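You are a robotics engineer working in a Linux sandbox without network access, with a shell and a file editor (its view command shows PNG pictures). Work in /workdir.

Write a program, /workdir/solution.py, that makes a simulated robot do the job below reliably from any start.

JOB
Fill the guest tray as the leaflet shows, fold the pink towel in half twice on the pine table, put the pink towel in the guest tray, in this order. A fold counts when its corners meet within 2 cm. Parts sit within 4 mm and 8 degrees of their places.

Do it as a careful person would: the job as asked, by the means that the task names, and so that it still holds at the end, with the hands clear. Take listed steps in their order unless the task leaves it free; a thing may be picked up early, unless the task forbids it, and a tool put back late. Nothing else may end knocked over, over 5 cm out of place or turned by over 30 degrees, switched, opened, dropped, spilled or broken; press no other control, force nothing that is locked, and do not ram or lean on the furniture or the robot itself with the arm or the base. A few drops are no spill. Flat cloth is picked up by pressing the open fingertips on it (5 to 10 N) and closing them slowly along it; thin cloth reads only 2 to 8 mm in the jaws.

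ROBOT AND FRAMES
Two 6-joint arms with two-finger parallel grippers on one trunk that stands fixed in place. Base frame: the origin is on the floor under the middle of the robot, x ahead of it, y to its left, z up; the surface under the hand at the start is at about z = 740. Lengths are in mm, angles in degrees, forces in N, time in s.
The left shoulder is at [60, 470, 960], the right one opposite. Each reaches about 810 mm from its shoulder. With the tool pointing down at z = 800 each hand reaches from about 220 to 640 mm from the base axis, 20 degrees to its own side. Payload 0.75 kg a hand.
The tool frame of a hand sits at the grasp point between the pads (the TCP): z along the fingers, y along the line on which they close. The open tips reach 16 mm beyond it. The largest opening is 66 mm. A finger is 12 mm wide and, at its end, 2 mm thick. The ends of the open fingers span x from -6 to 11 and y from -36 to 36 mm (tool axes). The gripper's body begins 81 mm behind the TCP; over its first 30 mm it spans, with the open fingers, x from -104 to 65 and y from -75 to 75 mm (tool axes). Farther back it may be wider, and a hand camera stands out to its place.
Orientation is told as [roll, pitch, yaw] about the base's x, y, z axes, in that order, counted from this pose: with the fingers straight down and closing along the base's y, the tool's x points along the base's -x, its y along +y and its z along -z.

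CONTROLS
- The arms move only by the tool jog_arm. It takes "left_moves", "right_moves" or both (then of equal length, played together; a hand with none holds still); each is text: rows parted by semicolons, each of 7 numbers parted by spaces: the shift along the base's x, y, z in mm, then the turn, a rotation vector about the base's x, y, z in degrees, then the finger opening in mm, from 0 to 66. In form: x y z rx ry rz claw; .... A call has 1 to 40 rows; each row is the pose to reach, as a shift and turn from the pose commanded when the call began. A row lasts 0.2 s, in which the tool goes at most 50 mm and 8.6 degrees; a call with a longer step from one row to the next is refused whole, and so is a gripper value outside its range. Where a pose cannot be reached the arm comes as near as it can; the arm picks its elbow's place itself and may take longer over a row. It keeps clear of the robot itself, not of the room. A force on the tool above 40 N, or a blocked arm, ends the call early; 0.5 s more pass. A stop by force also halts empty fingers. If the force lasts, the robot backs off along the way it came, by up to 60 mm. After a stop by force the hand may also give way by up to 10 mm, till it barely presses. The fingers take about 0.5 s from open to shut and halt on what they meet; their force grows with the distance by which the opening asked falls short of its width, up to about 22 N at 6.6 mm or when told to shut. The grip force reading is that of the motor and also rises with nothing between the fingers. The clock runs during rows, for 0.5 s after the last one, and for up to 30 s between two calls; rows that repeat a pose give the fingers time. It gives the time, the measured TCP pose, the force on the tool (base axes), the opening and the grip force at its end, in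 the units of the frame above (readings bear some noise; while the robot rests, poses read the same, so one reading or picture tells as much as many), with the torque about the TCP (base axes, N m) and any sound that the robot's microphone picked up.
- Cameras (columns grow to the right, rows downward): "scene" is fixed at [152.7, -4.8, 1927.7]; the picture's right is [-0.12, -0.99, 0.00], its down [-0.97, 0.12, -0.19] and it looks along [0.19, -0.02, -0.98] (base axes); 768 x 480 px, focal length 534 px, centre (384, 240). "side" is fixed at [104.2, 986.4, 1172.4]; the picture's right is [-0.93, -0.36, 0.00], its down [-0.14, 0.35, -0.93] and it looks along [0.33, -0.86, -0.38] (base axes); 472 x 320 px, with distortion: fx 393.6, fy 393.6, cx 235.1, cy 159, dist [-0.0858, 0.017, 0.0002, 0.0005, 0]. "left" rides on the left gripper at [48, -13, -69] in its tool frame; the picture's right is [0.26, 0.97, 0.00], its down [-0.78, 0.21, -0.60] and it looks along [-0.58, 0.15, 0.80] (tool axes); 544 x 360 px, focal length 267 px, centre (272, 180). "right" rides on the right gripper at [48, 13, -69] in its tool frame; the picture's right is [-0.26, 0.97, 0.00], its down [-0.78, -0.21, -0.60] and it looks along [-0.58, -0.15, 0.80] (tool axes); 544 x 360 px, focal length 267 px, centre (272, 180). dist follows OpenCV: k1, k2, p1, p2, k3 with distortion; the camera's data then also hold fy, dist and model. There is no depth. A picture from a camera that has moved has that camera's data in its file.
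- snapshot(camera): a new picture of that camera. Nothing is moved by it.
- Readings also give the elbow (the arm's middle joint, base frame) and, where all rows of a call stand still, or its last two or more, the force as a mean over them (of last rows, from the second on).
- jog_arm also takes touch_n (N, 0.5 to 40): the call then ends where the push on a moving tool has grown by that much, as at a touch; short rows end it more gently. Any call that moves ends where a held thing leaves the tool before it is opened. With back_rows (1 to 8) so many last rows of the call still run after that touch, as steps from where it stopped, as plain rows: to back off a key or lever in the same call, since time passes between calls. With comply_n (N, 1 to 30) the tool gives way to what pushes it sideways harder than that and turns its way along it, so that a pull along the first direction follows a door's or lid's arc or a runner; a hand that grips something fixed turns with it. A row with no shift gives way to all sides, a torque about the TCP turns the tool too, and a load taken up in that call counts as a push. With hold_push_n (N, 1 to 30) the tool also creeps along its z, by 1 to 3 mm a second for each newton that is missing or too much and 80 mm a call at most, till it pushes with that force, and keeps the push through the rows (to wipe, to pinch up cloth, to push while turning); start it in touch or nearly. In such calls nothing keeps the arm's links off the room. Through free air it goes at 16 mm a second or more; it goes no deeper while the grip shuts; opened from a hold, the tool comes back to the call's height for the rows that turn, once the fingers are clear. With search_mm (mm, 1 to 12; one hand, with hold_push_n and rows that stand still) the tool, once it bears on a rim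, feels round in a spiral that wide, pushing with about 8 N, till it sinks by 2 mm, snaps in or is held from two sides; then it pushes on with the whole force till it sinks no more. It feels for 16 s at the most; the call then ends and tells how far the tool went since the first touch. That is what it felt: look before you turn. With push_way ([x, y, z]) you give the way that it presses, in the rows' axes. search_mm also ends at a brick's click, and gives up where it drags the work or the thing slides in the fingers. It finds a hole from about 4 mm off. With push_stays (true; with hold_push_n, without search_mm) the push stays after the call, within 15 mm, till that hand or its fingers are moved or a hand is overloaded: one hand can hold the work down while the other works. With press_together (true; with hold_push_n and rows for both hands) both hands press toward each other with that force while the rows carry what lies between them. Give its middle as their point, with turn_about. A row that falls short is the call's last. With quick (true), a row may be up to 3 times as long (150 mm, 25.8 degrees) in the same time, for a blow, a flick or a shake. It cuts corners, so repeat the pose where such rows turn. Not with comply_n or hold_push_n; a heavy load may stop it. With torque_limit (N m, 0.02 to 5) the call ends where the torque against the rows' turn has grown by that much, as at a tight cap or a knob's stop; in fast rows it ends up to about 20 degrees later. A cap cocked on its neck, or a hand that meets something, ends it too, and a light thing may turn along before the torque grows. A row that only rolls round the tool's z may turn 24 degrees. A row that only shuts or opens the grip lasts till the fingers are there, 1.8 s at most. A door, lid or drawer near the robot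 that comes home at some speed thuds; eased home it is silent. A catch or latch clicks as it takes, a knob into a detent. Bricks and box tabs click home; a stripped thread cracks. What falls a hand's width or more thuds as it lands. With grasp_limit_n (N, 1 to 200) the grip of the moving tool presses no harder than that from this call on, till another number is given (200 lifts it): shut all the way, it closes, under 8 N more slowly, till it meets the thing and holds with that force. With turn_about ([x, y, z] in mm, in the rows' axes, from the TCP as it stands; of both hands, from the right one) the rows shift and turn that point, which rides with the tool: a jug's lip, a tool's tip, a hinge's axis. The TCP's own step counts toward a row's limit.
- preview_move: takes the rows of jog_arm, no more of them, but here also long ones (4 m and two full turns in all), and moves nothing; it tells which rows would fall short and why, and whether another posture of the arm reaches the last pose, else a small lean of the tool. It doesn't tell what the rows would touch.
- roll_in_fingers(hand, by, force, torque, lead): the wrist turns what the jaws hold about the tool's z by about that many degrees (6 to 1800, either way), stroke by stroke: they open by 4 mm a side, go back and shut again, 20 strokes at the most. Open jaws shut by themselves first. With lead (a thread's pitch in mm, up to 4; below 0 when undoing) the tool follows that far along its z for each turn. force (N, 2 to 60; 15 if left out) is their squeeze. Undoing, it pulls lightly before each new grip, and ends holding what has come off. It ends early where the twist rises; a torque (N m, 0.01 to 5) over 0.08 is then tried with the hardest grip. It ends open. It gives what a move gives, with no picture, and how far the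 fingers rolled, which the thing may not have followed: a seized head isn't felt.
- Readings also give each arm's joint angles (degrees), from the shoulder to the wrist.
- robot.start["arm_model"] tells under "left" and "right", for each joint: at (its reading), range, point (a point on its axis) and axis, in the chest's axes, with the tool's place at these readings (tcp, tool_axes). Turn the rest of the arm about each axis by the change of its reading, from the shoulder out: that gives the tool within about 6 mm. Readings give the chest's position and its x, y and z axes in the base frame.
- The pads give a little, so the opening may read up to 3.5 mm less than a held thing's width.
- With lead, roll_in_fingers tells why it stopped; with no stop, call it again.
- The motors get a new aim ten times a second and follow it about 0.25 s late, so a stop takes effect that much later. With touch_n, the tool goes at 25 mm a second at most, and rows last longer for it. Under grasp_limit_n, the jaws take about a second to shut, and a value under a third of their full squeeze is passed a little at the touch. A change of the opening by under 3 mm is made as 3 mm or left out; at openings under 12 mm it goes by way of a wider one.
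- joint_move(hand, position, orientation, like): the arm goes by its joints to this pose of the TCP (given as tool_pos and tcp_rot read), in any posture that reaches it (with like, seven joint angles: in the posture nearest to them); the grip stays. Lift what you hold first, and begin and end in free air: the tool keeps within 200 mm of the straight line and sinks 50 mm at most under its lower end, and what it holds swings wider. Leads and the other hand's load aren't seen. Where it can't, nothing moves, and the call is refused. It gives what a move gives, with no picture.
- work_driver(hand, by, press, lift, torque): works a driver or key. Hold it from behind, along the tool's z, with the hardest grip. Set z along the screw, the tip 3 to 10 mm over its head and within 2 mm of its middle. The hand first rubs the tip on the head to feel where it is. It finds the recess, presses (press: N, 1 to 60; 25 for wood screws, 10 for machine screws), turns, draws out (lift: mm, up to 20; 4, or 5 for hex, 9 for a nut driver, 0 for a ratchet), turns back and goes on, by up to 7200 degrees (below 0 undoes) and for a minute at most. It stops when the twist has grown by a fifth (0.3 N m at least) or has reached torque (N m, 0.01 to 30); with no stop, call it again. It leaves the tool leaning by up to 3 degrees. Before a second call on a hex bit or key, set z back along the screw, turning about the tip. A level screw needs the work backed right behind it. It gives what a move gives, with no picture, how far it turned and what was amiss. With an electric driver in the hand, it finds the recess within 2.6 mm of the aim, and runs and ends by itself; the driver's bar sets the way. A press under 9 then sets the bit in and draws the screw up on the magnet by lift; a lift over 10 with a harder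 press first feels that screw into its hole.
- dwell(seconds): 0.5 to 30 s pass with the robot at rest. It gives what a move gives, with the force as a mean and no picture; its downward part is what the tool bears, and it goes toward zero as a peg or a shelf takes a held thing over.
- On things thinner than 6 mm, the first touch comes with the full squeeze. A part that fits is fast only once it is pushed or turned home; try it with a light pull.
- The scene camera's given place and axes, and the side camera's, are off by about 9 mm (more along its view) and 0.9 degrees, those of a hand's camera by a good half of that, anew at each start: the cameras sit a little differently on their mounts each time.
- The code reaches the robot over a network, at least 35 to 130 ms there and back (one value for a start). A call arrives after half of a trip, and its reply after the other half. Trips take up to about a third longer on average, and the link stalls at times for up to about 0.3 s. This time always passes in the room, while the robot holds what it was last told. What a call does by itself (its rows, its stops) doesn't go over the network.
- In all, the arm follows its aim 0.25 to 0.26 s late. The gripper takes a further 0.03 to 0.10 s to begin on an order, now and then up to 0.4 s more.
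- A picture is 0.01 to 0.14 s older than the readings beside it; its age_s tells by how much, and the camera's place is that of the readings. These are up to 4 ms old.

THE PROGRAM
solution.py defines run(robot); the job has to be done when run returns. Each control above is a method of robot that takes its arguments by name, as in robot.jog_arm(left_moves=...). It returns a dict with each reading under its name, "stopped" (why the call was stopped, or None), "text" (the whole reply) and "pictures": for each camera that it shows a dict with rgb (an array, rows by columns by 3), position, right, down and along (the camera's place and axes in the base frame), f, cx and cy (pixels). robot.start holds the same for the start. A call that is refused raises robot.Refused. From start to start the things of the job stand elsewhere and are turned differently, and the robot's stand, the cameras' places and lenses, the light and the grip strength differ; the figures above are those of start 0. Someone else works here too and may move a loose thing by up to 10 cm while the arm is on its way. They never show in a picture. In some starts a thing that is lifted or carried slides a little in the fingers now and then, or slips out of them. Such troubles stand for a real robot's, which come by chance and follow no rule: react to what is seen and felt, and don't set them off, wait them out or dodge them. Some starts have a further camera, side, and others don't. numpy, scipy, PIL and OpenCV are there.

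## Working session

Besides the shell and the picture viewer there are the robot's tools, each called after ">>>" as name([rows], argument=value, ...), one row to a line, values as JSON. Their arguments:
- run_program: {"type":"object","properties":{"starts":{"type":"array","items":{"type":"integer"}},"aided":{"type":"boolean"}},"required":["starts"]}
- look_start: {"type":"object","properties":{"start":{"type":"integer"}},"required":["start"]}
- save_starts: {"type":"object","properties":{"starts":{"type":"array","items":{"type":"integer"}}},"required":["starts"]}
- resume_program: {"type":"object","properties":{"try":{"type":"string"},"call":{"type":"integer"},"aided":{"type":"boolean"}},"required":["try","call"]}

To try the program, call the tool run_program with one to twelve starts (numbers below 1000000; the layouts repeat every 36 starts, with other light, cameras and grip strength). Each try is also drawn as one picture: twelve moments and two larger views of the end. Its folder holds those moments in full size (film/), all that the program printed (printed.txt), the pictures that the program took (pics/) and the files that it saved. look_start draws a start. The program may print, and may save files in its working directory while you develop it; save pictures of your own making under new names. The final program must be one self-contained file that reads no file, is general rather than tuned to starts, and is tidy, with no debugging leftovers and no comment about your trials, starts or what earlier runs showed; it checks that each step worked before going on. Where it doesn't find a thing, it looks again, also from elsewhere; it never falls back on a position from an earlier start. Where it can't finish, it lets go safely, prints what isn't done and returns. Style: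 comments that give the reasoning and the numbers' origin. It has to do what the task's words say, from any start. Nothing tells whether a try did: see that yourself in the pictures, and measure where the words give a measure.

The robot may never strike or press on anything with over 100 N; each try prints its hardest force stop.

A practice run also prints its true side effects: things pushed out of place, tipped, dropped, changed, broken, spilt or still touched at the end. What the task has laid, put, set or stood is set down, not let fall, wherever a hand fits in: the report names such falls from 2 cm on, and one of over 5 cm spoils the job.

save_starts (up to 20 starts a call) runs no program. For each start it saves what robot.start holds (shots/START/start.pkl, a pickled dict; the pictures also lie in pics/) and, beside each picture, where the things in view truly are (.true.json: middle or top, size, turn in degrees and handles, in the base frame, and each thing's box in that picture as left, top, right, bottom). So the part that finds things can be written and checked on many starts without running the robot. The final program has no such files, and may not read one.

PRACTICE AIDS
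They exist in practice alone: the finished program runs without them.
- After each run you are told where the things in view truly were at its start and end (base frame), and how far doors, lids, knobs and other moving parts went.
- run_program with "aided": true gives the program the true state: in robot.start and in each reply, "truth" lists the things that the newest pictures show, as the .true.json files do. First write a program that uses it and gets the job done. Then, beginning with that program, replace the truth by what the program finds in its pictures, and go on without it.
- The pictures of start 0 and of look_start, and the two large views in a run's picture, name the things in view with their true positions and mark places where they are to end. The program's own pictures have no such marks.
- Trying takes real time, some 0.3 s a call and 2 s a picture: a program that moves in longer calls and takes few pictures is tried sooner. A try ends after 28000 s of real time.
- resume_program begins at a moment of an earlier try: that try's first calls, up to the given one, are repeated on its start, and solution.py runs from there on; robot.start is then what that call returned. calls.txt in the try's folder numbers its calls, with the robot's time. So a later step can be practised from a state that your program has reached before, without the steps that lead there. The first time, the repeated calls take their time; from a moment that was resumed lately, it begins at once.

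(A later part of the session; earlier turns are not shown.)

```bash
cd /workdir && cat src/10_motion.py src/20_shapes.py
```

```text
import copy
import itertools

import cv2
import numpy as np
from scipy import ndimage, optimize
from scipy.spatial import ConvexHull
from scipy.spatial.transform import Rotation

TABLE_Z = 740.0
UP = np.array([0.0, 0.0, 1.0])


class Failed(Exception):
    """A step that did not work out; the message says which."""


# --------------------------------------------------------------------------
# Geometry and kinematics
# --------------------------------------------------------------------------

DOWN = np.diag([-1.0, 1.0, -1.0])    # tool axes at roll = pitch = yaw = 0
# Link sizes, read off robot.start["arm_model"].
UPPER_ARM = np.array([60.0, 0.0, 300.0])
FOREARM = 300.0
WRIST_TO_TCP = 199.7
TIP = 16.0                           # the fingertips reach this far past the TCP
OPEN = 66.0


def unit(v):
    v = np.asarray(v, float)
    return v / (np.linalg.norm(v, axis=-1, keepdims=True) + 1e-12)


def norm(v):
    return float(np.linalg.norm(v))


def wrap(angle, period=360.0):
    return (angle + period / 2) % period - period / 2


def heading(v):
    return float(np.degrees(np.arctan2(v[1], v[0])))


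def toward(angle):
    a = np.radians(angle)
    return np.array([np.cos(a), np.sin(a), 0.0])


def at_height(p, z):
    return np.array([p[0], p[1], z], float)


def rot_z(angle):
    c, s = np.cos(np.radians(angle)), np.sin(np.radians(angle))
    return np.array([[c, -s, 0], [s, c, 0], [0, 0, 1]])


def rot_y(angle):
    c, s = np.cos(np.radians(angle)), np.sin(np.radians(angle))
    return np.array([[c, 0, s], [0, 1, 0], [-s, 0, c]])


def rot_vec(v):
    return cv2.Rodrigues(np.radians(np.asarray(v, float)))[0]


def turn_between(a, b):
    """Rotation vector in degrees, base axes, that takes axes a to axes b."""
    return Rotation.from_matrix(b @ a.T).as_rotvec(degrees=True)


def tool_axes(yaw, tilt=0.0, spin=0.0):
    """Fingers lean by tilt toward the heading yaw. Without spin they close
    level, across that heading, and the hand's camera looks along it."""
    return rot_z(yaw) @ rot_y(-tilt) @ rot_z(spin) @ DOWN


class Hand:
    """One arm: its kinematics, what has been learnt about its errors, and
    its latest readings."""

    def __init__(self, name, start):
        self.name = name
        self.side = 1 if name == "left" else -1
        self.shoulder = (np.array(start["arm_model"][name]["point"][1])
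                         + start["chest position"])
        self.zero = np.zeros(6)          # true joint angles minus read ones
        self.shift = np.zeros(3)         # the shoulder's true place minus the told one
        self.lag = np.zeros(6)           # commanded joint angles minus read ones
        self.lag_bias = np.zeros((2, 6))
        self.opening = OPEN              # as commanded
        self.lag_known = False           # false once a call has been cut short
        self.read(start)

    def read(self, reply):
        axes = Rotation.from_euler("xyz", reply[self.name + "_tcp_rot"], degrees=True).as_matrix() @ DOWN
        rough = np.delete(reply[self.name + "_joint angles"], 2)
        # The tool's pose is told more finely than the joints, except with the arm straight.
        fine = self.joints(reply[self.name + "_tool_pos"] + self.shift, axes, rough)
        self.q = fine if fine is not None and np.abs(fine - rough).max() < 1 else rough
        self.width = reply[self.name + "_width"]
        self.force = np.array(reply[self.name + "_contact_force"])

    def chain(self, q):
        """Elbow, wrist, TCP and tool axes at the joint angles q."""
        axes = rot_z(-self.side * q[0]) @ rot_y(q[1])
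        elbow = self.shoulder + axes @ UPPER_ARM
        axes = axes @ rot_y(q[2])
        wrist = elbow + FOREARM * axes[:, 2]
        axes = axes @ rot_z(-self.side * q[3]) @ rot_y(q[4]) @ rot_z(-self.side * q[5])
        return elbow, wrist, wrist + WRIST_TO_TCP * axes[:, 2], axes

    def tool(self, q):
        return self.chain(q)[2:]

    def joints(self, p, axes, like=None):
        """Joint angles for a tool pose, elbow up, or None beyond the reach."""
        w = np.asarray(p) - WRIST_TO_TCP * axes[:, 2] - self.shoulder
        d, upper = norm(w), norm(UPPER_ARM)
        if not 60 < d < upper + FOREARM:
            return None
        aim = np.degrees(np.arctan2(norm(w[:2]), w[2]))
        lift = aim - np.degrees(np.arccos((upper ** 2 + d * d - FOREARM ** 2) / (2 * upper * d))
                                + np.arctan2(UPPER_ARM[0], UPPER_ARM[2]))
        fore = aim + np.degrees(np.arccos((FOREARM ** 2 + d * d - upper ** 2) / (2 * FOREARM * d)))
        m = (rot_z(heading(w)) @ rot_y(fore)).T @ axes
        roll, pitch = heading(m[:, 2]), np.degrees(np.arccos(np.clip(m[2, 2], -1, 1)))
        spin = heading(((rot_z(roll) @ rot_y(pitch)).T @ m)[:, 0])
        s = -self.side
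        q = np.array([s * heading(w), lift, fore - lift, s * roll, pitch, s * spin])
        if like is not None and abs(wrap(q[3] - like[3])) > 90:
            q[3:] = wrap(q[3] + 180), -q[4], wrap(q[5] + 180)    # the mirrored wrist
        return q

    def can_reach(self, p, axes):
        """Within the joint ranges of arm_model by a margin, and off the
        straight elbow and straight wrist, where small moves need large turns."""
        q = self.joints(p, axes)
        if q is None:
            return False
        q = q - self.zero
        return bool(-45 < q[1] < 66 and 42 < q[2] < 160 and abs(q[3]) < 100
                    and 10 < q[4] < 120 and abs(q[5]) < 168)

    def leaned(self, p, axes):
        """These tool axes, leant away from the shoulder no more than it takes
        to bring p within reach. The wrist then comes up to 200 mm nearer."""
        outward = unit(np.asarray(p) - self.shoulder)
        pivot = unit(np.cross(axes[:, 2], outward))
        for angle in np.arange(0, np.degrees(np.arccos(np.clip(axes[:, 2] @ outward, -1, 1))) + 1):
            leant = rot_vec(angle * pivot) @ axes
            q = self.joints(p, leant)
            if q is not None and q[1] - self.zero[1] < 67.5 and q[2] > 39:
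                return leant
        raise Failed("the %s hand cannot reach %s" % (self.name, np.round(p)))

    def pose(self):
        """Where the TCP truly is, and the tool's axes."""
        return self.tool(self.q + self.zero)

    @property
    def place(self):
        return self.pose()[0]

    @property
    def axes(self):
        return self.pose()[1]

    def bearing(self, p):
        return heading(np.asarray(p)[:2] - self.shoulder[:2])

    def between(self, a, b, t):
        """A fraction t of the way from pose a to pose b. The tool turns the
        way round that keeps the wrist off its stop, which lies straight back."""
        first, last = (wrap(heading(axes[:, 1]) - 90 - self.bearing(p)) + self.bearing(p) for p, axes in (a[:2], b[:2]))
        rest = turn_between(rot_z(last - first) @ a[1], b[1])
        return a[0] + t * (b[0] - a[0]), rot_vec(t * rest) @ rot_z(t * (last - first)) @ a[1]

    def lag_band(self, q):
        """Command minus angle at which each joint slides backward (row 0) and
        forward (row 1). Measured by stepping the joints to and fro; the
        shoulder's share grows with the lever of the arm's weight."""
        elbow, wrist = self.chain(q)[:2]
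        lever = norm((elbow - self.shoulder)[:2]) + norm((wrist - self.shoulder)[:2])
        return self.lag_bias + [[-0.17, -0.5 - 0.0033 * lever, -0.6, -0.17, -0.33, -0.12],
                                [0.17, 0.3 - 0.00103 * lever, 0.18, 0.17, 0.02, 0.2]]


def blend(a, b, t):
    """The pose a fraction t of the straight way from pose a to pose b."""
    return a[0] + t * (np.asarray(b[0]) - a[0]), rot_vec(t * turn_between(a[1], b[1])) @ a[1]


def rows_needed(a, b, step, turn=7.0):
    return max(1, int(np.ceil(max(norm(np.asarray(b[0]) - a[0]) / step, norm(turn_between(a[1], b[1])) / turn))))


class Rig:
    """Moves the hands through true poses and takes pictures."""

    def __init__(self, robot):
        self.robot = robot
        self.left, self.right = Hand("left", robot.start), Hand("right", robot.start)
        self.hands = (self.left, self.right)
        self.stopped = None

    def note(self, reply):
        for hand in self.hands:
            hand.read(reply)
        self.stopped = reply["stopped"]
        self.time = reply["time"]

    def jump(self, hand, p, axes):
        """Go by the joints to a pose in free air. Unlike the rows, this order
        is absolute, so afterwards the commanded pose is known exactly."""
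        command = hand.joints(p, hand.leaned(p, axes)) - hand.zero
        p, axes = hand.tool(command)
        angles = Rotation.from_matrix(axes @ DOWN).as_euler("xyz", degrees=True)
        self.note(self.robot.joint_move(hand=hand.name, position=(p - hand.shift).tolist(),
                                        orientation=angles.tolist(), like=np.insert(command, 2, 0).tolist()))
        hand.lag, hand.lag_known = command - hand.q, not self.stopped

    def play(self, paths, free=True, trim=False, **options):
        """Run each hand through its list of poses, one pose a row; a third
        entry in a pose sets the opening. Every joint is commanded ahead of
        its aim by the lag at which it begins to slide, since the dead band
        would otherwise cost up to 25 mm at the tool. `free` says that nothing
        is touched; `trim` that this is a small step after a free move."""
        commands, ways = {}, {}
        for hand, path in paths.items():
            q, lag, way = hand.q, hand.lag, np.zeros(6)
            commands[hand] = [(*hand.tool(q + lag), hand.opening)]
            for pose in path:
                aim = hand.joints(pose[0], hand.leaned(pose[0], pose[1]), q + hand.zero) - hand.zero
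                step = aim - q
                way = np.where(np.abs(step) > 0.06, np.sign(step), way)
                q = np.where(np.abs(step) > 0.06, aim, q)
                band = hand.lag_band(q)
                if trim:
                    # A joint that rests at a lag outside its band needs at least that much.
                    band = np.array([np.minimum(band[0], hand.lag), np.maximum(band[1], hand.lag)])
                lag = np.where(way > 0, band[1], np.where(way < 0, band[0], np.clip(lag, *band)))
                opening = pose[2] if len(pose) > 2 else commands[hand][-1][2]
                commands[hand].append((*hand.tool(q + lag), opening))
            ways[hand] = (q + lag, way, q - hand.q)
        self.send(commands, options)
        for hand, (command, way, moved) in ways.items():
            band = hand.lag_band(hand.q)
            hand.lag = command - hand.q
            if self.stopped or options.get("hold_push_n"):
                # The command was cut short; take the joints as still sliding.
                hand.lag, hand.lag_known = np.where(way > 0, band[1], band[0]), False
            elif free:
                for j in np.flatnonzero((np.abs(moved) > 1) & (way * moved > 0)):
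                    k = int(way[j] > 0)
                    hand.lag_bias[k, j] += 0.2 * np.clip(hand.lag[j] - band[k, j], -0.6, 0.6)

    def send(self, commands, options):
        """Send lists of commanded poses, each beginning with the present one."""
        fine = {hand: poses[:1] for hand, poses in commands.items()}
        stretch = 3 if options.get("quick") else 1
        for k in range(1, len(next(iter(commands.values())))):
            # A row may go 50 mm and 8.6 degrees at most.
            n = max(rows_needed(c[k - 1], c[k], 49 * stretch, 8.4 * stretch) for c in commands.values())
            for hand, c in commands.items():
                fine[hand] += [(*blend(c[k - 1], c[k], i / n), c[k][2]) for i in range(1, n + 1)]
        for first in range(0, len(next(iter(fine.values()))) - 1, 40):
            rows = {}
            for hand, poses in fine.items():
                p0, axes0, _ = poses[first]
                part = poses[first + 1:first + 41]
                rows[hand.name + "_moves"] = "; ".join(
                    " ".join("%.3f" % v for v in (*(p - p0), *turn_between(axes0, axes), opening))
                    for p, axes, opening in part)
                hand.opening = part[-1][2]
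            self.note(self.robot.jog_arm(**rows, **options))
            if self.stopped:
                return

    def move(self, goals, step=35.0, free=True, **options):
        """Move in straight lines through each hand's list of poses, the hands
        in step, by about `step` mm a row, easing into the last pose."""
        paths = {hand: [] for hand in goals}
        last = {hand: hand.pose() for hand in goals}
        legs = len(next(iter(goals.values())))
        for k in range(legs):
            n = max(rows_needed(last[hand], poses[k], step) for hand, poses in goals.items())
            parts = np.arange(1, n + 1) / n
            if k == legs - 1 and max(norm(poses[k][0] - last[hand][0]) for hand, poses in goals.items()) > 12 * n:
                parts = np.insert(parts, n - 1, 1 - 0.3 / n)
            for hand, poses in goals.items():
                paths[hand] += [blend(last[hand], poses[k], t) + tuple(poses[k][2:]) for t in parts]
                last[hand] = poses[k]
        self.play(paths, free, **options)

    def expect(self, goals):
        """Make sure that the last move ran to its end and got there."""
        if self.stopped:
            raise Failed(self.stopped)
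        for hand, pose in goals.items():
            if norm(hand.place - pose[0]) > 25:
                raise Failed("the %s hand fell short of its aim" % hand.name)

    def settle(self, goals, within=1.0, tries=3):
        """Step each hand onto its pose until it is no further off than `within`."""
        for _ in range(tries):
            off = {hand: [pose] for hand, pose in goals.items() if norm(hand.place - pose[0]) > within}
            if not off:
                return
            self.move(off, 20, trim=True)

    def grip(self, openings, rows=1, **options):
        """Change the openings evenly over some rows; the arms keep their push.
        The gripper leaves out steps of under 3 mm."""
        commands = {}
        for hand, opening in openings.items():
            pose = hand.tool(hand.q + hand.lag)
            first = hand.width if opening > hand.opening else hand.opening
            commands[hand] = [(*pose, w) for w in np.linspace(np.clip(first, 0, OPEN), opening, rows + 1)]
        command = {hand: hand.q + hand.lag for hand in openings}
        self.send(commands, options)
        for hand in openings:
            hand.lag = command[hand] - hand.q


# --------------------------------------------------------------------------
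# The things' shapes, in mm, each about the middle of its foot
# --------------------------------------------------------------------------

def ring(z, half_x, half_y=None, corner=None):
    """Points round a level circle, or round a rectangle with rounded corners."""
    half_y = half_x if half_y is None else half_y
    corner = half_x if corner is None else corner
    a = np.radians(np.arange(5.625, 360, 11.25))
    return np.stack([np.sign(np.cos(a)) * (half_x - corner) + corner * np.cos(a),
                     np.sign(np.sin(a)) * (half_y - corner) + corner * np.sin(a), np.full(len(a), z)], 1)


class Piece:
    """A convex piece of a thing, whose outline shows as an edge of `colour`.
    The points `cut` close it where the thing goes on, so no edge is sought there."""

    def __init__(self, colour, points, cut=()):
        self.colour = colour
        self.points = np.vstack([*points, *cut])
        self.cut = np.arange(len(self.points)) >= sum(map(len, points))


def bottle(colour):
    # The white label hides the colour below z = 38.
    return [Piece(colour, [ring(56, 15), ring(64, 10.5)], [ring(38, 15)]),
            Piece(colour, [ring(78, 10.5), ring(79, 9.7)], [ring(64, 10.5)])]


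def finger_section(side, width, back):
    """The corners of a finger's cross-section so far back from its tip, in
    tool axes. It is a wedge; the slopes come from its outline at five openings."""
    return np.array([[x, side * (width / 2 + y), TIP - back]
                     for x in (-2.5 - 0.365 * back, 7.5 + 0.193 * back) for y in (0.1 * back, 1.6 + 0.447 * back)])


def finger_pair(width):
    return [Piece("dark", [finger_section(side, width, 0)], [finger_section(side, width, 30)]) for side in (-1, 1)]


# The tray's pockets: middle, then half sizes and corner radius. They are cut into a board at z = 12.
BOARD_Z, POCKET_Z, TRAY_HEIGHT = 12.0, 5.0, 24.0
TRAY_HALF = np.array([140.0, 146.0])
POCKETS = {"soap dish": ((-78.0, -95.9), (44.4, 30.1, 0.5)), "tumbler": ((89.8, -95.9), (28.5,)),
           "guest shampoo": ((11.9, -117.5), (16.5,)), "guest lotion": ((11.9, -74.4), (16.5,))}
TOWEL_BAY = np.array([0.0, 47.0, 5.0])

SHAPES = {
    "guest tray": [Piece("dark", [ring(z, *TRAY_HALF, 0.5) for z in (0, TRAY_HEIGHT)])]
    + [Piece("dark", [ring(BOARD_Z, *size) + [*middle, 0]]) for middle, size in POCKETS.values()],
    "soap dish": [Piece("white", [ring(20, 42.5, 28, 8.6), ring(19, 43, 28.5, 9.1)], [ring(10, 42.5, 28, 8.6)])],
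    "guest soap": [Piece("yellow", [ring(z, 33 - k, 20 - k, 6 - k) for z, k in ((0, 4), (1.2, 1.2), (4, 0), (20, 0), (22.8, 1.2), (24, 4))])],
    # The tumbler's lower wall mirrors the wood and is no use.
    "tumbler": [Piece("teal", [ring(87.5, 28)], [ring(65, 27.5)])],
    "guest shampoo": bottle("orange"),
    "guest lotion": bottle("purple"),
}
# Each thing as one convex solid that stands on z = 0.
SOLIDS = {name: np.vstack([piece.points for piece in pieces] + [pieces[0].points * [1, 1, 0]])
          for name, pieces in SHAPES.items()}
```

```bash
cd /workdir && cat src/30_vision.py
```

```text
# --------------------------------------------------------------------------
# Pictures
# --------------------------------------------------------------------------

def ramp(v, low, high):
    return np.clip((v - low) / (high - low), 0, 1)


def grown(mask, px):
    return cv2.dilate(mask.astype(np.uint8), cv2.getStructuringElement(cv2.MORPH_ELLIPSE, (2 * px + 1,) * 2)) > 0


def blobs(mask, least=1):
    """The mask's connected parts of at least so many pixels, largest first."""
    count, labels, stats, _ = cv2.connectedComponentsWithStats(mask.astype(np.uint8))
    areas = stats[1:, cv2.CC_STAT_AREA]
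    return [labels == k + 1 for k in np.argsort(-areas)[:25] if areas[k] >= least]


def sample(image, uv):
    return ndimage.map_coordinates(image, [uv[..., 1], uv[..., 0]], order=1, mode="nearest")


def compose(a, b):
    """The pose b, given in the frame a, in the frame that a is given in."""
    return a[0] + a[1] @ b[0], a[1] @ b[1]


def relative(a, b):
    """The pose b as seen from the pose a."""
    return a[1].T @ (b[0] - a[0]), a[1].T @ b[1]


def inverse(a):
    return -a[1].T @ a[0], a[1].T


def raised(pose, by):
    return pose[0] + by * UP, pose[1]


def given_pose(picture):
    axes = np.array([picture["right"], picture["down"], picture["along"]], float).T
    return np.array(picture["position"], float), Rotation.from_matrix(axes).as_matrix()


class Body:
    """A camera or a thing. Its pose is kept in the base frame or, while it
    has a holder, in that hand's tool frame."""

    def __init__(self, name, pose=None, holder=None):
        self.name, self.local, self.holder = name, pose, holder
        self.pieces = SHAPES.get(name)
        self.solid = SOLIDS.get(name)

    def nudged(self, d):
        return self.local[0] + d[:3], rot_vec(d[3:]) @ self.local[1]

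    def pose(self):
        return compose(self.holder.pose(), self.local) if self.holder else self.local

    @property
    def place(self):
        return self.pose()[0]

    @property
    def yaw(self):
        return heading(self.pose()[1][:, 0])


class View:
    """One picture. Colours are taken as log ratios and counted from the
    wood's, which cancels the camera's cast, the light and the shadows."""

    def __init__(self, picture, camera):
        self.camera, self.hand = camera, camera.holder
        self.f = picture["f"]
        self.centre = np.array([picture["cx"], picture["cy"]]) - 0.5
        self.q = self.hand and self.hand.q
        self.rgb = picture["rgb"]
        r, g, b = self.planes = cv2.split(cv2.GaussianBlur(self.rgb.astype(np.float32), (0, 0), 0.6) + 8)
        tones = np.stack([np.log(r / g), np.log(b / g), np.log((r + g + b) / 3)])
        self.size = np.array(r.shape[::-1])
        if camera.wood is None:
            camera.wood = self.wood_tones(tones)
        self.red, self.blue, self.light = tones - camera.wood[:, None, None]
        self.maps = {}

    def wood_tones(self, tones):
        """The commonest warm, light colour on the table ahead of the robot."""
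        uv = np.stack(np.meshgrid(*map(np.arange, self.size)), -1)
        ground = self.hit(uv, TABLE_Z)
        ahead = (np.abs(ground[..., 0] - 580) < 300) & (np.abs(ground[..., 1]) < 550)
        warm = ahead & (tones[0] - tones[1] > 0.2) & (tones[1] < -0.1)
        return np.median(tones[:, warm & (tones[2] > np.median(tones[2, warm]) - 0.2)], axis=1)

    def likeness(self, colour):
        """How much each pixel has of a colour, mostly from 0 to 1. The limits
        lie between the clusters that the things form in (red, blue, light)."""
        if colour not in self.maps:
            red, blue, light = self.red, self.blue, self.light
            self.maps[colour] = np.float32({
                "dark": lambda: -1.5 * np.exp(light),
                "brown": lambda: ramp(light, -0.3, -0.6) * ramp(red, -0.1, 0.0) * ramp(blue, 0.6, 0.45),
                "white": lambda: ramp(blue - red, 0.05, 0.45) * ramp(red, 0.06, -0.04) * ramp(red, -0.55, -0.35)
                * ramp(light, -0.9, -0.55),
                "yellow": lambda: ramp(blue, -0.05, -0.35) * ramp(red + 0.15 * blue, 0.08, -0.02),
                "orange": lambda: ramp(red - blue, 0.1, 0.5) * ramp(red, -0.04, 0.04) * ramp(blue, 0.05, -0.05)
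                * ramp(light, -1.5, -1.0),
                "teal": lambda: ramp(red, -0.2, -0.7) * ramp(blue, 0.0, 0.2),
                "purple": lambda: ramp(blue - 0.7 * np.abs(red - 0.08), 0.3, 0.7),
                "pink": lambda: ramp(blue, 0.05, 0.3) * ramp(red, -0.05, 0.07) * ramp(blue - 0.7 * red, 0.62, 0.5)
                * ramp(light + 2 * blue + red, 0.15, 0.5),
                "robot": lambda: (light < -0.7) & (red < 0.03) & (red > -0.45) & (blue > 0.1) & (blue < 0.6),
                "wood": lambda: (np.abs(red) < 0.12) & (np.abs(blue - 0.02) < 0.16) & (light > -0.7),
            }[colour]())
        return self.maps[colour]

    def sharpen(self, uv, normals):
        """A likeness puts an edge up to 2 px toward its darker side. This is the
        way from there, along the normal, to where the plain colours change."""
        line, way = np.arange(-2, 2.01, 0.5), np.zeros(len(uv))
        for _ in range(3):
            at = uv[:, None] + (way[:, None] + line)[..., None] * normals[:, None]
            change = np.diff(np.stack([sample(plane, at) for plane in self.planes], -1), axis=1)
            weight = np.maximum(np.einsum("ijk,ik->ij", change, change.sum(1)), 1e-3) ** 2
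            way = np.clip(way + weight @ (line[1:] - 0.25) / weight.sum(1), -2, 2)
        return way

    def carrier(self, d=0.0):
        return self.hand.tool(self.q + self.hand.zero + d) if self.hand else (np.zeros(3), np.eye(3))

    def pose(self):
        return compose(self.carrier(), self.camera.local)

    def pixels(self, points):
        """Where points given in the camera's own frame appear."""
        return points[..., :2] / np.maximum(points[..., 2:], 1.0) * self.f + self.centre

    def project(self, points):
        eye, axes = self.pose()
        return self.pixels((np.asarray(points) - eye) @ axes)

    def hit(self, uv, z):
        """Where the rays through these pixels come down to the height z."""
        eye, axes = self.pose()
        flat = (np.asarray(uv, float) - self.centre) / self.f
        rays = np.concatenate([flat, np.ones_like(flat[..., :1])], -1) @ axes.T
        return eye + rays * (z - eye[2]) / np.minimum(rays[..., 2:], -1e-3)

    def within(self, uv, margin=3):
        return ((uv > margin) & (uv < self.size - 1 - margin)).all(-1)

    def outline(self, pieces, pose):
        """Points along the outlines of a thing at this pose in the camera's
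        frame: in the thing's frame, with their outward normals in the picture."""
        hulls, points, normals = [], [], []
        for piece in pieces:
            seen = piece.points @ pose[1].T + pose[0]
            if seen[:, 2].min() < 8:
                hulls.append(None)
                continue
            uv = self.pixels(seen)
            order = cv2.convexHull(uv.astype(np.float32), returnPoints=False)[:, 0]
            hulls.append(uv[order].astype(np.float32))
            a, b = order, np.roll(order, -1)
            keep = ~(piece.cut[a] & piece.cut[b])
            a, b = a[keep], b[keep]
            lengths = np.linalg.norm(uv[b] - uv[a], axis=1)
            ends = np.cumsum(lengths)
            along = np.arange(0.5, ends[-1], np.clip(ends[-1] / 70, 1.5, 7))
            k = np.searchsorted(ends, along)
            t = (1 - (ends[k] - along) / lengths[k])[:, None]
            points.append(piece.points[a[k]] * (1 - t) + piece.points[b[k]] * t)
            normals.append(unit(uv[b[k]] - uv[a[k]])[:, ::-1] * [1, -1])
        if not points:
            return np.zeros((0, 3)), np.zeros((0, 2))
        points, normals = np.vstack(points), np.vstack(normals)
        if len(pieces) == len(POCKETS) + 1:
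            # The tray's walls hide the edges of its pockets from a low eye.
            eye = -pose[1].T @ pose[0]
            rim = points + (eye - points) * (TRAY_HEIGHT - BOARD_Z) / (eye[2] - BOARD_Z)
            shown = (np.abs(points[:, 2] - BOARD_Z) > 0.01) | (np.abs(rim[:, :2] - [0, -95.5]) < [131.5, 42]).all(1)
        else:
            outside = self.pixels(points @ pose[1].T + pose[0]) + normals
            shown = np.array([all(hull is None or cv2.pointPolygonTest(hull, tuple(p), False) < 0 for hull in hulls)
                              for p in outside])
        return points[shown], normals[shown]


# --------------------------------------------------------------------------
# What the robot believes: its own errors and the things' poses
# --------------------------------------------------------------------------

# Spreads (three shifts in mm, three turns in degrees) of a thing that has just been found or put down.
STANDING = (60, 60, 0.3, 0.2, 0.2, 15)
# The share of each joint's error that changes with the posture, in degrees, and the way it takes to change.
SAG, SAG_WAY = 0.15, 200.0
SHIFT = (7, 7, 4, 0, 0, 0)


class World:
    """A Kalman filter over the joints' offsets, the cameras' mounts and the
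    things' poses. Each outline that is fitted to a picture improves them all,
    so the arms' errors of several degrees are learnt as the work goes on."""

    def __init__(self, rig):
        self.rig = rig
        start = rig.robot.start["pictures"]
        self.cameras = {"scene": Body("scene", given_pose(start["scene"]))}
        for hand in rig.hands:
            self.cameras[hand.name] = Body(hand.name, relative(hand.tool(hand.q), given_pose(start[hand.name])), hand)
        self.things = {name: Body(name) for name in SHAPES}
        self.fingers = {hand: Body("fingers", (np.zeros(3), np.eye(3)), hand) for hand in rig.hands}
        blocks = [*self.cameras.values(), *self.things.values(), *self.fingers.values(),
                  *itertools.product(rig.hands, ("offset", "sag", "shift")), "swell"]
        self.block = {key: slice(6 * k, 6 * k + 6) for k, key in enumerate(blocks)}
        self.cov = np.zeros((6 * len(blocks),) * 2)
        # The errors' sizes are those that the robot's description gives.
        for camera in self.cameras.values():
            camera.wood = None
            self.doubt(camera, (6, 4, 7, 0.4, 0.4, 0.4) if camera.holder else (9, 9, 16, 0.8, 0.8, 0.8))
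        for hand in rig.hands:
            self.doubt((hand, "offset"), (0.6, 0.6, 0.8, 2, 2, 2))
            self.doubt((hand, "sag"), (SAG,) * 6)
            self.doubt((hand, "shift"), SHIFT)
        self.sag = {hand: np.zeros(6) for hand in rig.hands}
        self.last_seen_from = {hand: hand.place for hand in rig.hands}

    def doubt(self, key, spread):
        """Forget what was known about a block, but for its mean."""
        k = self.block[key]
        self.cov[k], self.cov[:, k] = 0, 0
        self.cov[k, k] = np.diag(np.square(spread))

    def look(self, name):
        return self.take_in(name, self.rig.robot.snapshot(camera=name)["pictures"][name])

    def take_in(self, name, picture):
        view = View(picture, self.cameras[name])
        hand = view.hand
        if hand:
            place = view.carrier()[0]
            kept = 0.98 * np.exp(-norm(place - self.last_seen_from[hand]) / SAG_WAY)
            self.last_seen_from[hand] = place
            k = self.block[hand, "sag"]
            self.cov[k] *= kept
            self.cov[:, k] *= kept
            self.cov[k, k] += (1 - kept ** 2) * SAG ** 2 * np.eye(6)
            hand.zero = hand.zero - (1 - kept) * self.sag[hand]
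            self.sag[hand] = kept * self.sag[hand]
            self.fingers[hand].pieces = finger_pair(hand.width)
        return view

    def seen_pose(self, view, thing, d=None):
        """A thing's pose in the camera's frame, with the belief changed by d."""
        d = np.zeros(len(self.cov)) if d is None else d
        eye, pose = view.camera.nudged(d[self.block[view.camera]]), thing.nudged(d[self.block[thing]])
        if thing.holder is not view.hand:
            if view.hand:
                offset, sag, shift = (d[self.block[view.hand, kind]] for kind in ("offset", "sag", "shift"))
                eye = compose(view.carrier(offset + sag), eye)
                eye = eye[0] + shift[:3], eye[1]
            if thing.holder:
                pose = compose(thing.holder.pose(), pose)
        return relative(eye, pose)

    def hidden(self, view, thing):
        """The pixels where the robot or another thing may cover this one."""
        cover = np.zeros(view.size[::-1], np.uint8)
        if thing.name != "fingers":
            cover |= cv2.morphologyEx(np.uint8(view.likeness("robot")), cv2.MORPH_OPEN, np.ones((3, 3)))
        if thing.name == "guest tray":
            cover |= view.likeness("pink") > 0.5
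        depth = norm(self.seen_pose(view, thing)[0])
        for other in [*self.things.values(), self.fingers.get(view.hand)]:
            if other is None or other is thing or other.local is None or other.name == "guest tray":
                continue
            p, axes = self.seen_pose(view, other)
            if thing.name == "guest tray" or other.holder or norm(p) < depth:
                for points in [piece.points for piece in other.pieces] if other.solid is None else [other.solid]:
                    seen = points @ axes.T + p
                    if seen[:, 2].min() > 8:
                        cv2.fillConvexPoly(cover, cv2.convexHull(np.int32(view.pixels(seen).round())), 1)
        return grown(cover, 4 if view.hand else 2)

    def match(self, view, thing, span):
        """Slide the thing's outline over the picture by up to `span` pixels.
        Returns the best contrast across it, and that shift."""
        pose = self.seen_pose(view, thing)
        points, normals = view.outline(thing.pieces, pose)
        uv = view.pixels(points @ pose[1].T + pose[0])
        shown = view.within(uv)
        if shown.sum() < 10:
            return 0.0, np.zeros(2)
        uv, normals = uv[shown], normals[shown]
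        image, best = view.likeness(thing.pieces[0].colour), np.zeros(2)
        for step, reach in ((max(1.0, span / 12), span), (0.5, max(1.0, span / 12))):
            line = np.arange(-reach, reach + 0.01, step)
            shifts = best + np.stack(np.meshgrid(line, line), -1).reshape(-1, 2)
            at, across = uv + shifts[:, None], normals * max(1.5, step)
            scores = np.clip(sample(image, at - across) - sample(image, at + across), -0.5, 0.7).mean(1)
            best = shifts[scores.argmax()]
        return scores.max(), best

    def fit(self, view, thing, share=0.55, least=0.2):
        """Fit the thing's outline to the picture's edges. The belief is updated
        only if edges lie along `share` of what is not hidden and `least` of
        the whole, and the change is plausible. Returns whether it was."""
        # Blur and the colour's limits shift a whole outline in or out, so its size tells little.
        self.doubt("swell", (0.5, 0, 0, 0, 0, 0))
        keys = ["swell", view.camera, thing] + [key for key in self.block if isinstance(key, tuple) and key[0] is view.hand]
        free = np.concatenate([np.arange(len(self.cov))[self.block[key]] for key in keys])
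        free = free[np.diag(self.cov)[free] > 0]
        prior = self.cov[np.ix_(free, free)]
        image, hidden = view.likeness(thing.pieces[0].colour), self.hidden(view, thing)
        d = np.zeros(len(self.cov))
        for round_, reach in enumerate((7, 5, 4, 3, 2.5, 2.5)):
            pose = self.seen_pose(view, thing, d)
            points, normals = view.outline(thing.pieces, pose)
            seen = points @ pose[1].T + pose[0]
            uv = view.pixels(seen) + d[free[0]] * normals
            shown, whole = view.within(uv), len(uv)
            if shown.sum() < 12:
                return False
            points, normals, seen, uv = points[shown], normals[shown], seen[shown], uv[shown]
            slopes = [np.ones(len(uv))]
            for k in free[1:]:
                p, axes = self.seen_pose(view, thing, d + 0.01 * (np.arange(len(d)) == k))
                slopes.append(((view.pixels(points @ axes.T + p) - view.pixels(seen)) * normals).sum(1) / 0.01)
            slopes = np.array(slopes).T
            shift = np.zeros(2)
            if round_ == 0:
                spread = np.sqrt(np.einsum("ij,jk,ik->i", slopes, prior, slopes).max())
                shift = self.match(view, thing, np.clip(3 * spread, 3, 48 if view.hand else 10))[1]
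            offsets, found = nearest_edges(image, uv + shift, normals, reach if view.hand else 0.6 * reach)
            if view.hand:    # in the scene's coarse picture, shadows lie too close to the edges
                offsets += view.sharpen(uv + shift + offsets[:, None] * normals, normals)
            offsets += normals @ shift
            column, row = np.clip(uv + shift, 0, view.size - 1).round().astype(int).T
            shown = ~hidden[row, column] & view.within(uv + shift)
            found &= shown
            if found.sum() < 12:
                return False
            # An edge is good to 0.4 px and a shape to 0.2 mm; neighbours err alike, so 20 count at most.
            noise = np.hypot(0.4, 0.2 * view.f / seen[:, 2])
            misfit = offsets - normals @ shift
            for _ in range(3):
                weights = found / (1 + (misfit / (noise * reach / 2)) ** 2) / noise ** 2 / max(1, found.sum() / 20)
                information = slopes.T @ (weights[:, None] * slopes)
                step = np.linalg.solve(information + np.linalg.inv(prior),
                                       slopes.T @ (weights * (offsets + slopes @ d[free])))
                misfit = offsets - slopes @ (step - d[free])
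            d[free] = step
        good = found & (np.abs(misfit) < 2.5 * noise)
        pull = np.linalg.solve(prior, d[free])
        self.last = dict(uv=uv, normals=normals, offsets=offsets, good=good, shown=shown, chi=pull @ d[free], misfit=misfit, points=points, swell=d[free[0]])
        if good.sum() < max(12, share * shown.sum(), min(least * whole, 70)) or pull @ d[free] > 45:
            return False
        link = self.cov[:, free].copy()
        self.cov -= link @ np.linalg.solve(np.eye(len(free)) + information @ prior, information) @ link.T
        self.cov = (self.cov + self.cov.T) / 2
        self.correct(link @ pull)
        return True

    def correct(self, d):
        for key, k in self.block.items():
            if isinstance(key, tuple):
                hand, kind = key
                if kind == "shift":
                    hand.shift, hand.shoulder = hand.shift + d[k][:3], hand.shoulder + d[k][:3]
                else:
                    hand.zero = hand.zero + d[k]
                if kind == "sag":
                    self.sag[hand] = self.sag[hand] + d[k]
            elif isinstance(key, Body) and key.local is not None:
                key.local = key.nudged(d[k])

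    def find_fingers(self, view):
        """The first fit of the fingers, which tells where their camera sits.
        It may be 20 mm off along its view, which makes them a quarter larger."""
        camera, fingers = view.camera, self.fingers[view.hand]
        p, axes = camera.local
        trials = []
        for depth in range(-21, 22, 3):
            camera.local = (p + depth * axes[:, 2], axes)
            for span in (48, 8):
                score, shift = self.match(view, fingers, span)
                # A shift in the picture is mostly one of the camera across its view.
                away = (TIP * UP - camera.local[0]) @ axes[:, 2]
                camera.local = (camera.local[0] - axes[:, :2] @ shift * away / view.f, axes)
            trials.append((score, camera.local))
        camera.local = max(trials, key=lambda trial: trial[0])[1]
        if self.fit(view, fingers, 0.75):
            return True
        camera.local = (p, axes)
        return False

    def footing(self, place):
        """The height at which a thing would stand here, and the spread of its pose."""
        tray = self.things["guest tray"]
        if tray.local is not None and (np.abs(relative(tray.local, (place, DOWN))[0][:2]) < TRAY_HALF).all():
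            return TABLE_Z + 8, (60, 60, 4, 3, 3, 15)
        return TABLE_Z, STANDING

    def find(self, view, thing, near=None):
        """Look for a thing anywhere on the table, or within 160 mm of `near`:
        try its outline at each patch of its colour. Returns whether it is there."""
        tray = thing.name == "guest tray"
        top = thing.solid[:, 2].max()
        yaws = range(-30, 31, 3) if tray else range(0, 180, 10) if top < 30 else [0]
        before, trials = (thing.local, thing.holder, self.cov.copy()), []
        thing.holder = None
        for blob in blobs(view.likeness("brown" if tray else thing.pieces[0].colour) > 0.5, 15):
            middle = np.argwhere(blob).mean(0)[::-1]
            z, spread = (TABLE_Z, STANDING) if tray else self.footing(view.hit(middle, TABLE_Z + 0.8 * top))
            place = at_height(view.hit(middle, z + 0.8 * top), z)
            if not (150 < place[0] < 900 and abs(place[1]) < 800) or near is not None and norm(place - near) > 160:
                continue
            corners = view.project(np.vstack([piece.points for piece in thing.pieces]) + place)
            size = blob.sum() / cv2.contourArea(cv2.convexHull(np.float32(corners)))
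            # The leaflet and the walls have white patches too, but no wood round them.
            around = grown(blob, 7) & ~grown(blob, 3) & ~(view.likeness("robot") > 0)
            wooden = np.maximum(view.likeness("wood"), view.likeness("brown"))[around].sum() > 0.5 * around.sum()
            if not 0.15 < size < 2.5 or near is None and not wooden:
                continue
            for yaw in yaws:
                thing.local = (place, rot_z(yaw))
                score, shift = self.match(view, thing, np.clip(0.5 * np.sqrt(blob.sum()), 4, 40))
                head = view.project(place + top * UP)
                trials.append((score, (at_height(view.hit(head + shift, z + top), z), rot_z(yaw)), spread))
        for score, thing.local, spread in sorted(trials, key=lambda trial: -trial[0])[:2]:
            self.doubt(thing, spread)
            if score > 0.2 and self.fit(view, thing, least=0.45):
                return True
        thing.local, thing.holder, self.cov = before
        return False


def nearest_edges(image, uv, normals, reach):
    """Along each normal, the offset of the steepest fall within `reach`
    pixels, to a fraction of a pixel, and whether there is a clear one."""
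    line = np.arange(-reach - 1, reach + 1.01, 0.5)
    profile = sample(image, uv[:, None] + line[:, None] * normals[:, None])
    fall, line = profile[:, :-3] - profile[:, 3:], (line[:-3] + line[3:]) / 2
    rows = np.arange(len(uv))
    k = np.clip((fall * np.exp(-0.5 * (line / reach) ** 2)).argmax(1), 1, len(line) - 2)
    for _ in range(2):
        k = np.clip(k + (fall[rows, k + 1] > fall[rows, k]) - (fall[rows, k - 1] > fall[rows, k]), 1, len(line) - 2)
    a, b, c = (fall[rows, k + i] for i in (-1, 0, 1))
    offsets = line[k] + 0.5 * np.clip((a - c) / (2 * np.minimum(a - 2 * b + c, -1e-6)), -1, 1)
    return offsets, (b > 0.08) & (b >= a) & (b >= c)
```

```bash
cd /workdir && cat src/40_table.py; cat dev/hooks.py dev/exp4.py dev/brief.sh
```

```text
# --------------------------------------------------------------------------
# The table: what stands on it, and how the hands get about above it
# --------------------------------------------------------------------------

CELL = 4.0
CORNER = np.array([120.0, -800.0])       # of the map, whose rows run along x
GROUND = np.stack(np.meshgrid(CORNER[0] + CELL * np.arange(200), CORNER[1] + CELL * np.arange(400), [TABLE_Z],
                              indexing="ij"), -1)[:, :, 0]
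HEAP_HEIGHT, LEAFLET_HEIGHT = 65.0, 270.0


def cells(points):
    """The map's (row, column) under each point."""
    return tuple(np.clip(((points[..., :2] - CORNER) / CELL).round().astype(int), 0, np.array(GROUND.shape[:2]) - 1).T)


def hull_mask(rows, columns):
    mask = np.zeros(GROUND.shape[:2], np.uint8)
    return cv2.fillConvexPoly(mask, cv2.convexHull(np.stack([columns, rows], 1).astype(np.int32)), 1) > 0


def gripper_points(hand, width):
    """Points all over the gripper, in tool axes: the fingers, the underside
    of the body as the robot's description gives it, and the camera."""
    fingers = [finger_section(side, width, back) for side in (-1, 1) for back in (0, 8, 16, 25, 35, 50, 65, 80, 97)]
    body = [[x, y, -81] for x in np.linspace(-104, 65, 12) for y in np.linspace(-75, 75, 11) if abs(y) < 35 or abs(x) < 45]
    camera = np.array(list(itertools.product((-16, 0, 16), repeat=3))) + [54, -14 * hand.side, -74]
    return np.vstack(fingers + [body, camera, ring(-120, 55)[::2], ring(-160, 50)[::2]])


class Table:
    """Keeps a map of heights and moves the hands clear of it."""

    def __init__(self, robot):
        self.rig = Rig(robot)
        self.world = World(self.rig)
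        self.things = self.world.things
        self.tray = self.things["guest tray"]
        self.top = self.towel = self.leaflet = np.zeros(GROUND.shape[:2], bool)

    def heights(self, without=(), margin=8.0):
        """The height of what is in the way at each cell, widened by a margin."""
        heights = np.maximum(self.towel * HEAP_HEIGHT, self.leaflet * LEAFLET_HEIGHT)
        for thing in self.things.values():
            if thing.local is not None and thing not in without and not thing.holder:
                points = thing.solid @ thing.local[1].T + thing.local[0]
                heights = np.maximum(heights, hull_mask(*cells(points)) * (points[:, 2].max() - TABLE_Z))
        size = 2 * int(margin / CELL) + 1
        return TABLE_Z + cv2.dilate(heights, cv2.getStructuringElement(cv2.MORPH_ELLIPSE, (size, size)))

    def bulk(self, hand):
        """The gripper and what it holds, as points in tool axes."""
        held = [thing.solid @ thing.local[1].T + thing.local[0] for thing in self.things.values() if thing.holder is hand]
        return np.vstack([gripper_points(hand, hand.width)] + held)

    @staticmethod
    def clearance(points, pose, heights):
        points = points @ pose[1].T + pose[0]
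        return (points[:, 2] - heights[cells(points)]).min()

    def travel(self, goals, clear=15.0, step=40.0):
        """Bring each hand to its pose: straight up, across as low as is safe,
        since a thing that slips then falls least, and straight down."""
        heights, paths = self.heights(margin=16), {}
        for hand, goal in goals.items():
            points, way = self.bulk(hand), [hand.between(hand.pose(), goal, t) for t in np.linspace(0, 1, 61)]
            level = max(pose[0][2] + clear - self.clearance(points, pose, heights) for pose in way)
            paths[hand] = [raised(pose, max(0, level - pose[0][2])) for pose in way[::30]] + [goal]
        self.rig.move(paths, step)
        self.rig.expect(goals)

    def park(self, *hands):
        """Beside the shoulders, where the arms hide nothing from the scene camera."""
        goals = {hand: (np.array([230, 630 * hand.side, 1020.0]), tool_axes(20 * hand.side))
                 for hand in hands or self.rig.hands}
        away = {hand: goal for hand, goal in goals.items() if norm(hand.place - goal[0]) > 40}
        if away:
            self.travel(away, 40, 48)
        for hand, goal in goals.items():
            if not hand.lag_known:
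                self.rig.jump(hand, *goal)

    def overview(self):
        """Park, and map the table from the scene camera. Returns the view."""
        self.park()
        view = self.world.look("scene")
        uv = view.project(GROUND)
        wood, pink, white = ((sample(view.likeness(colour), uv) > 0.5) & view.within(uv, 0) for colour in ("wood", "pink", "white"))
        self.top = hull_mask(*np.nonzero(blobs(ndimage.binary_opening(wood, iterations=3))[0]))
        self.towel = np.any(blobs(ndimage.binary_opening(pink, iterations=2), 100) + [np.zeros_like(pink)], axis=0)
        # The leaflet is the one white thing on the table of over 100 square centimetres.
        sheets = blobs(ndimage.binary_opening(white & ndimage.binary_erosion(self.top, iterations=3)), 10000 / CELL ** 2)
        self.leaflet = hull_mask(*np.nonzero(sheets[0])) if sheets else np.zeros_like(white)
        return view

    def look_pose(self, hand, target, yaw, tilt, distance):
        """A pose from which the target shows between the fingers, just beyond their tips."""
        eye, axes = self.world.cameras[hand.name].local
        tool = tool_axes(yaw, tilt)
        return target - tool @ (eye + distance * axes @ unit([0, -0.3, 1])), tool

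    def follow(self, view, thing, near=None):
        """Fit a thing where it was, or else find it where it has got to."""
        return thing.local is not None and self.world.fit(view, thing) or self.world.find(view, thing, near)

    def survey(self):
        """Find the things, then let each hand look at them from several sides,
        which tells the filter the arm's errors."""
        rig, world = self.rig, self.world
        for hand in rig.hands:
            rig.jump(hand, at_height(hand.place, max(hand.place[2], 1020)), hand.axes)
        view = self.overview()
        for thing in self.things.values():
            world.find(view, thing)
        parts = [thing.place for thing in self.things.values() if thing is not self.tray and thing.local is not None]
        if self.tray.local is None or not parts:
            raise Failed("the tray and its parts are not to be seen")
        targets = {rig.left: np.mean(parts, axis=0), rig.right: self.tray.place}
        with_fingers = set()
        for turn, tilt, distance in ((0, 0, 360), (55, 12, 340), (10, -18, 300), (-55, 10, 340), (-10, 32, 330)):
            poses = {hand: self.look_pose(hand, target, hand.bearing(target) + turn * hand.side, tilt, distance)
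                     for hand, target in targets.items()}
            self.travel(poses, 50)
            for hand in rig.hands:
                view = world.look(hand.name)
                if hand not in with_fingers and world.find_fingers(view):
                    with_fingers.add(hand)
                for thing in self.things.values():
                    if thing.local is not None:
                        world.fit(view, thing, least=0.35)
        if len(with_fingers) < 2:
            raise Failed("a hand's camera does not show its fingers")

# ---- dev hooks
import pickle, time, traceback, os
np.set_printoptions(linewidth=200,suppress=True,precision=1)
_log=open(os.environ.get('LOGFILE','log.txt'),'w')
def log(*a): print(*a,file=_log,flush=True)
def truth(r,name='pink towel'):
    for t in r.get('truth',[]):
        if t['name']==name and 'top' not in t: return t
REC=[]; TRUTH={}; CALLS=[]
class Recorder:
    def __init__(s,robot): s.r=robot; s.start=robot.start; s.Refused=robot.Refused; CALLS.append(('start',{},robot.start))
    def __getattr__(s,n):
        def f(**k):
            r=getattr(s.r,n)(**k); CALLS.append((n,k,r))
            for t in r.get('truth') or []:
                if 'top' not in t: TRUTH[t['name']]=t
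            if r.get('stopped'): log('STOP',r['stopped'])
            return r
        return f
def _rec_look(self,name):
    r=self.rig.robot.snapshot(camera=name); h=self.cameras[name].holder
    REC.append(dict(cam=name,pic=r['pictures'][name],q=h and h.q.copy(),width=h and h.width,truth=r.get('truth'),time=getattr(self.rig,'time',0)))
    log('LOOK',len(REC)-1,name,'t=%.1f'%getattr(self.rig,'time',0),'call',len(CALLS)-1)
    return self.take_in(name,r['pictures'][name])
World.look=_rec_look
def err(t):
    T=TRUTH.get(t.name)
    if T is None or t.local is None: return ''
    p,A=t.pose(); c=p+A[:,2]*t.solid[:,2].max()/2
    return 'err %s%s tilt %.1f/%s'%(c-T['centre'],' yaw %.1f'%wrap(t.yaw-T['yaw']-90,180) if 'soap' in t.name or 'tray' in t.name else '',np.degrees(np.arccos(min(1,A[2,2]))),T.get('tilt'))
_fit=World.fit; ONFIT=[]
def _log_fit(self,view,thing,*a,**k):
    self.last=None; ok=_fit(self,view,thing,*a,**k); L=self.last
    if L: log('   fit',thing.name,ok,'%d/%d/%d chi %.1f sd %.2f'%(L['good'].sum(),L['shown'].sum(),len(L['good']),L['chi'],L['misfit'][L['good']].std() if L['good'].any() else 9),err(thing) if ok else '')
    for f in ONFIT: f(self,view,thing,ok,L)
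    return ok
World.fit=_log_fit
def guarded(main):
    def run(robot):
        try: main(Recorder(robot))
        except Failed as e: print('FAILED',e); log('FAILED',e)
        except Exception as e: log(traceback.format_exc()); print('CRASH',repr(e)[:200])
        finally:
            if 'LOGFILE' not in os.environ: pickle.dump(REC,open('log.pkl','wb')); pickle.dump(CALLS,open('calls.pkl','wb'))
    return run
@guarded
def run(robot):
    T=Table(robot)
    T.survey(); Filler(T).fill(); v=T.overview()
    for t in T.things.values(): T.follow(v,t); log('END',t.name,err(t))
    print('time',T.rig.time)
#!/bin/bash
# brief.sh run start...
r=$1; shift; for s in "$@"; do echo; echo "== $s"; awk '/PLAN/{p=1} p' /workdir/runs/${r}_start$s/log.txt | grep -v "  fit\|END\|  hold [0-9]" | sed 's/LOOK \([0-9]*\).*/\1/; s/  */ /g' | tr '\n' ';' | sed 's/PLAN/\nPLAN/g; s/;\([0-9]*;\)*\([0-9]\+;\)/;\2/g' | cut -c1-420; done
```

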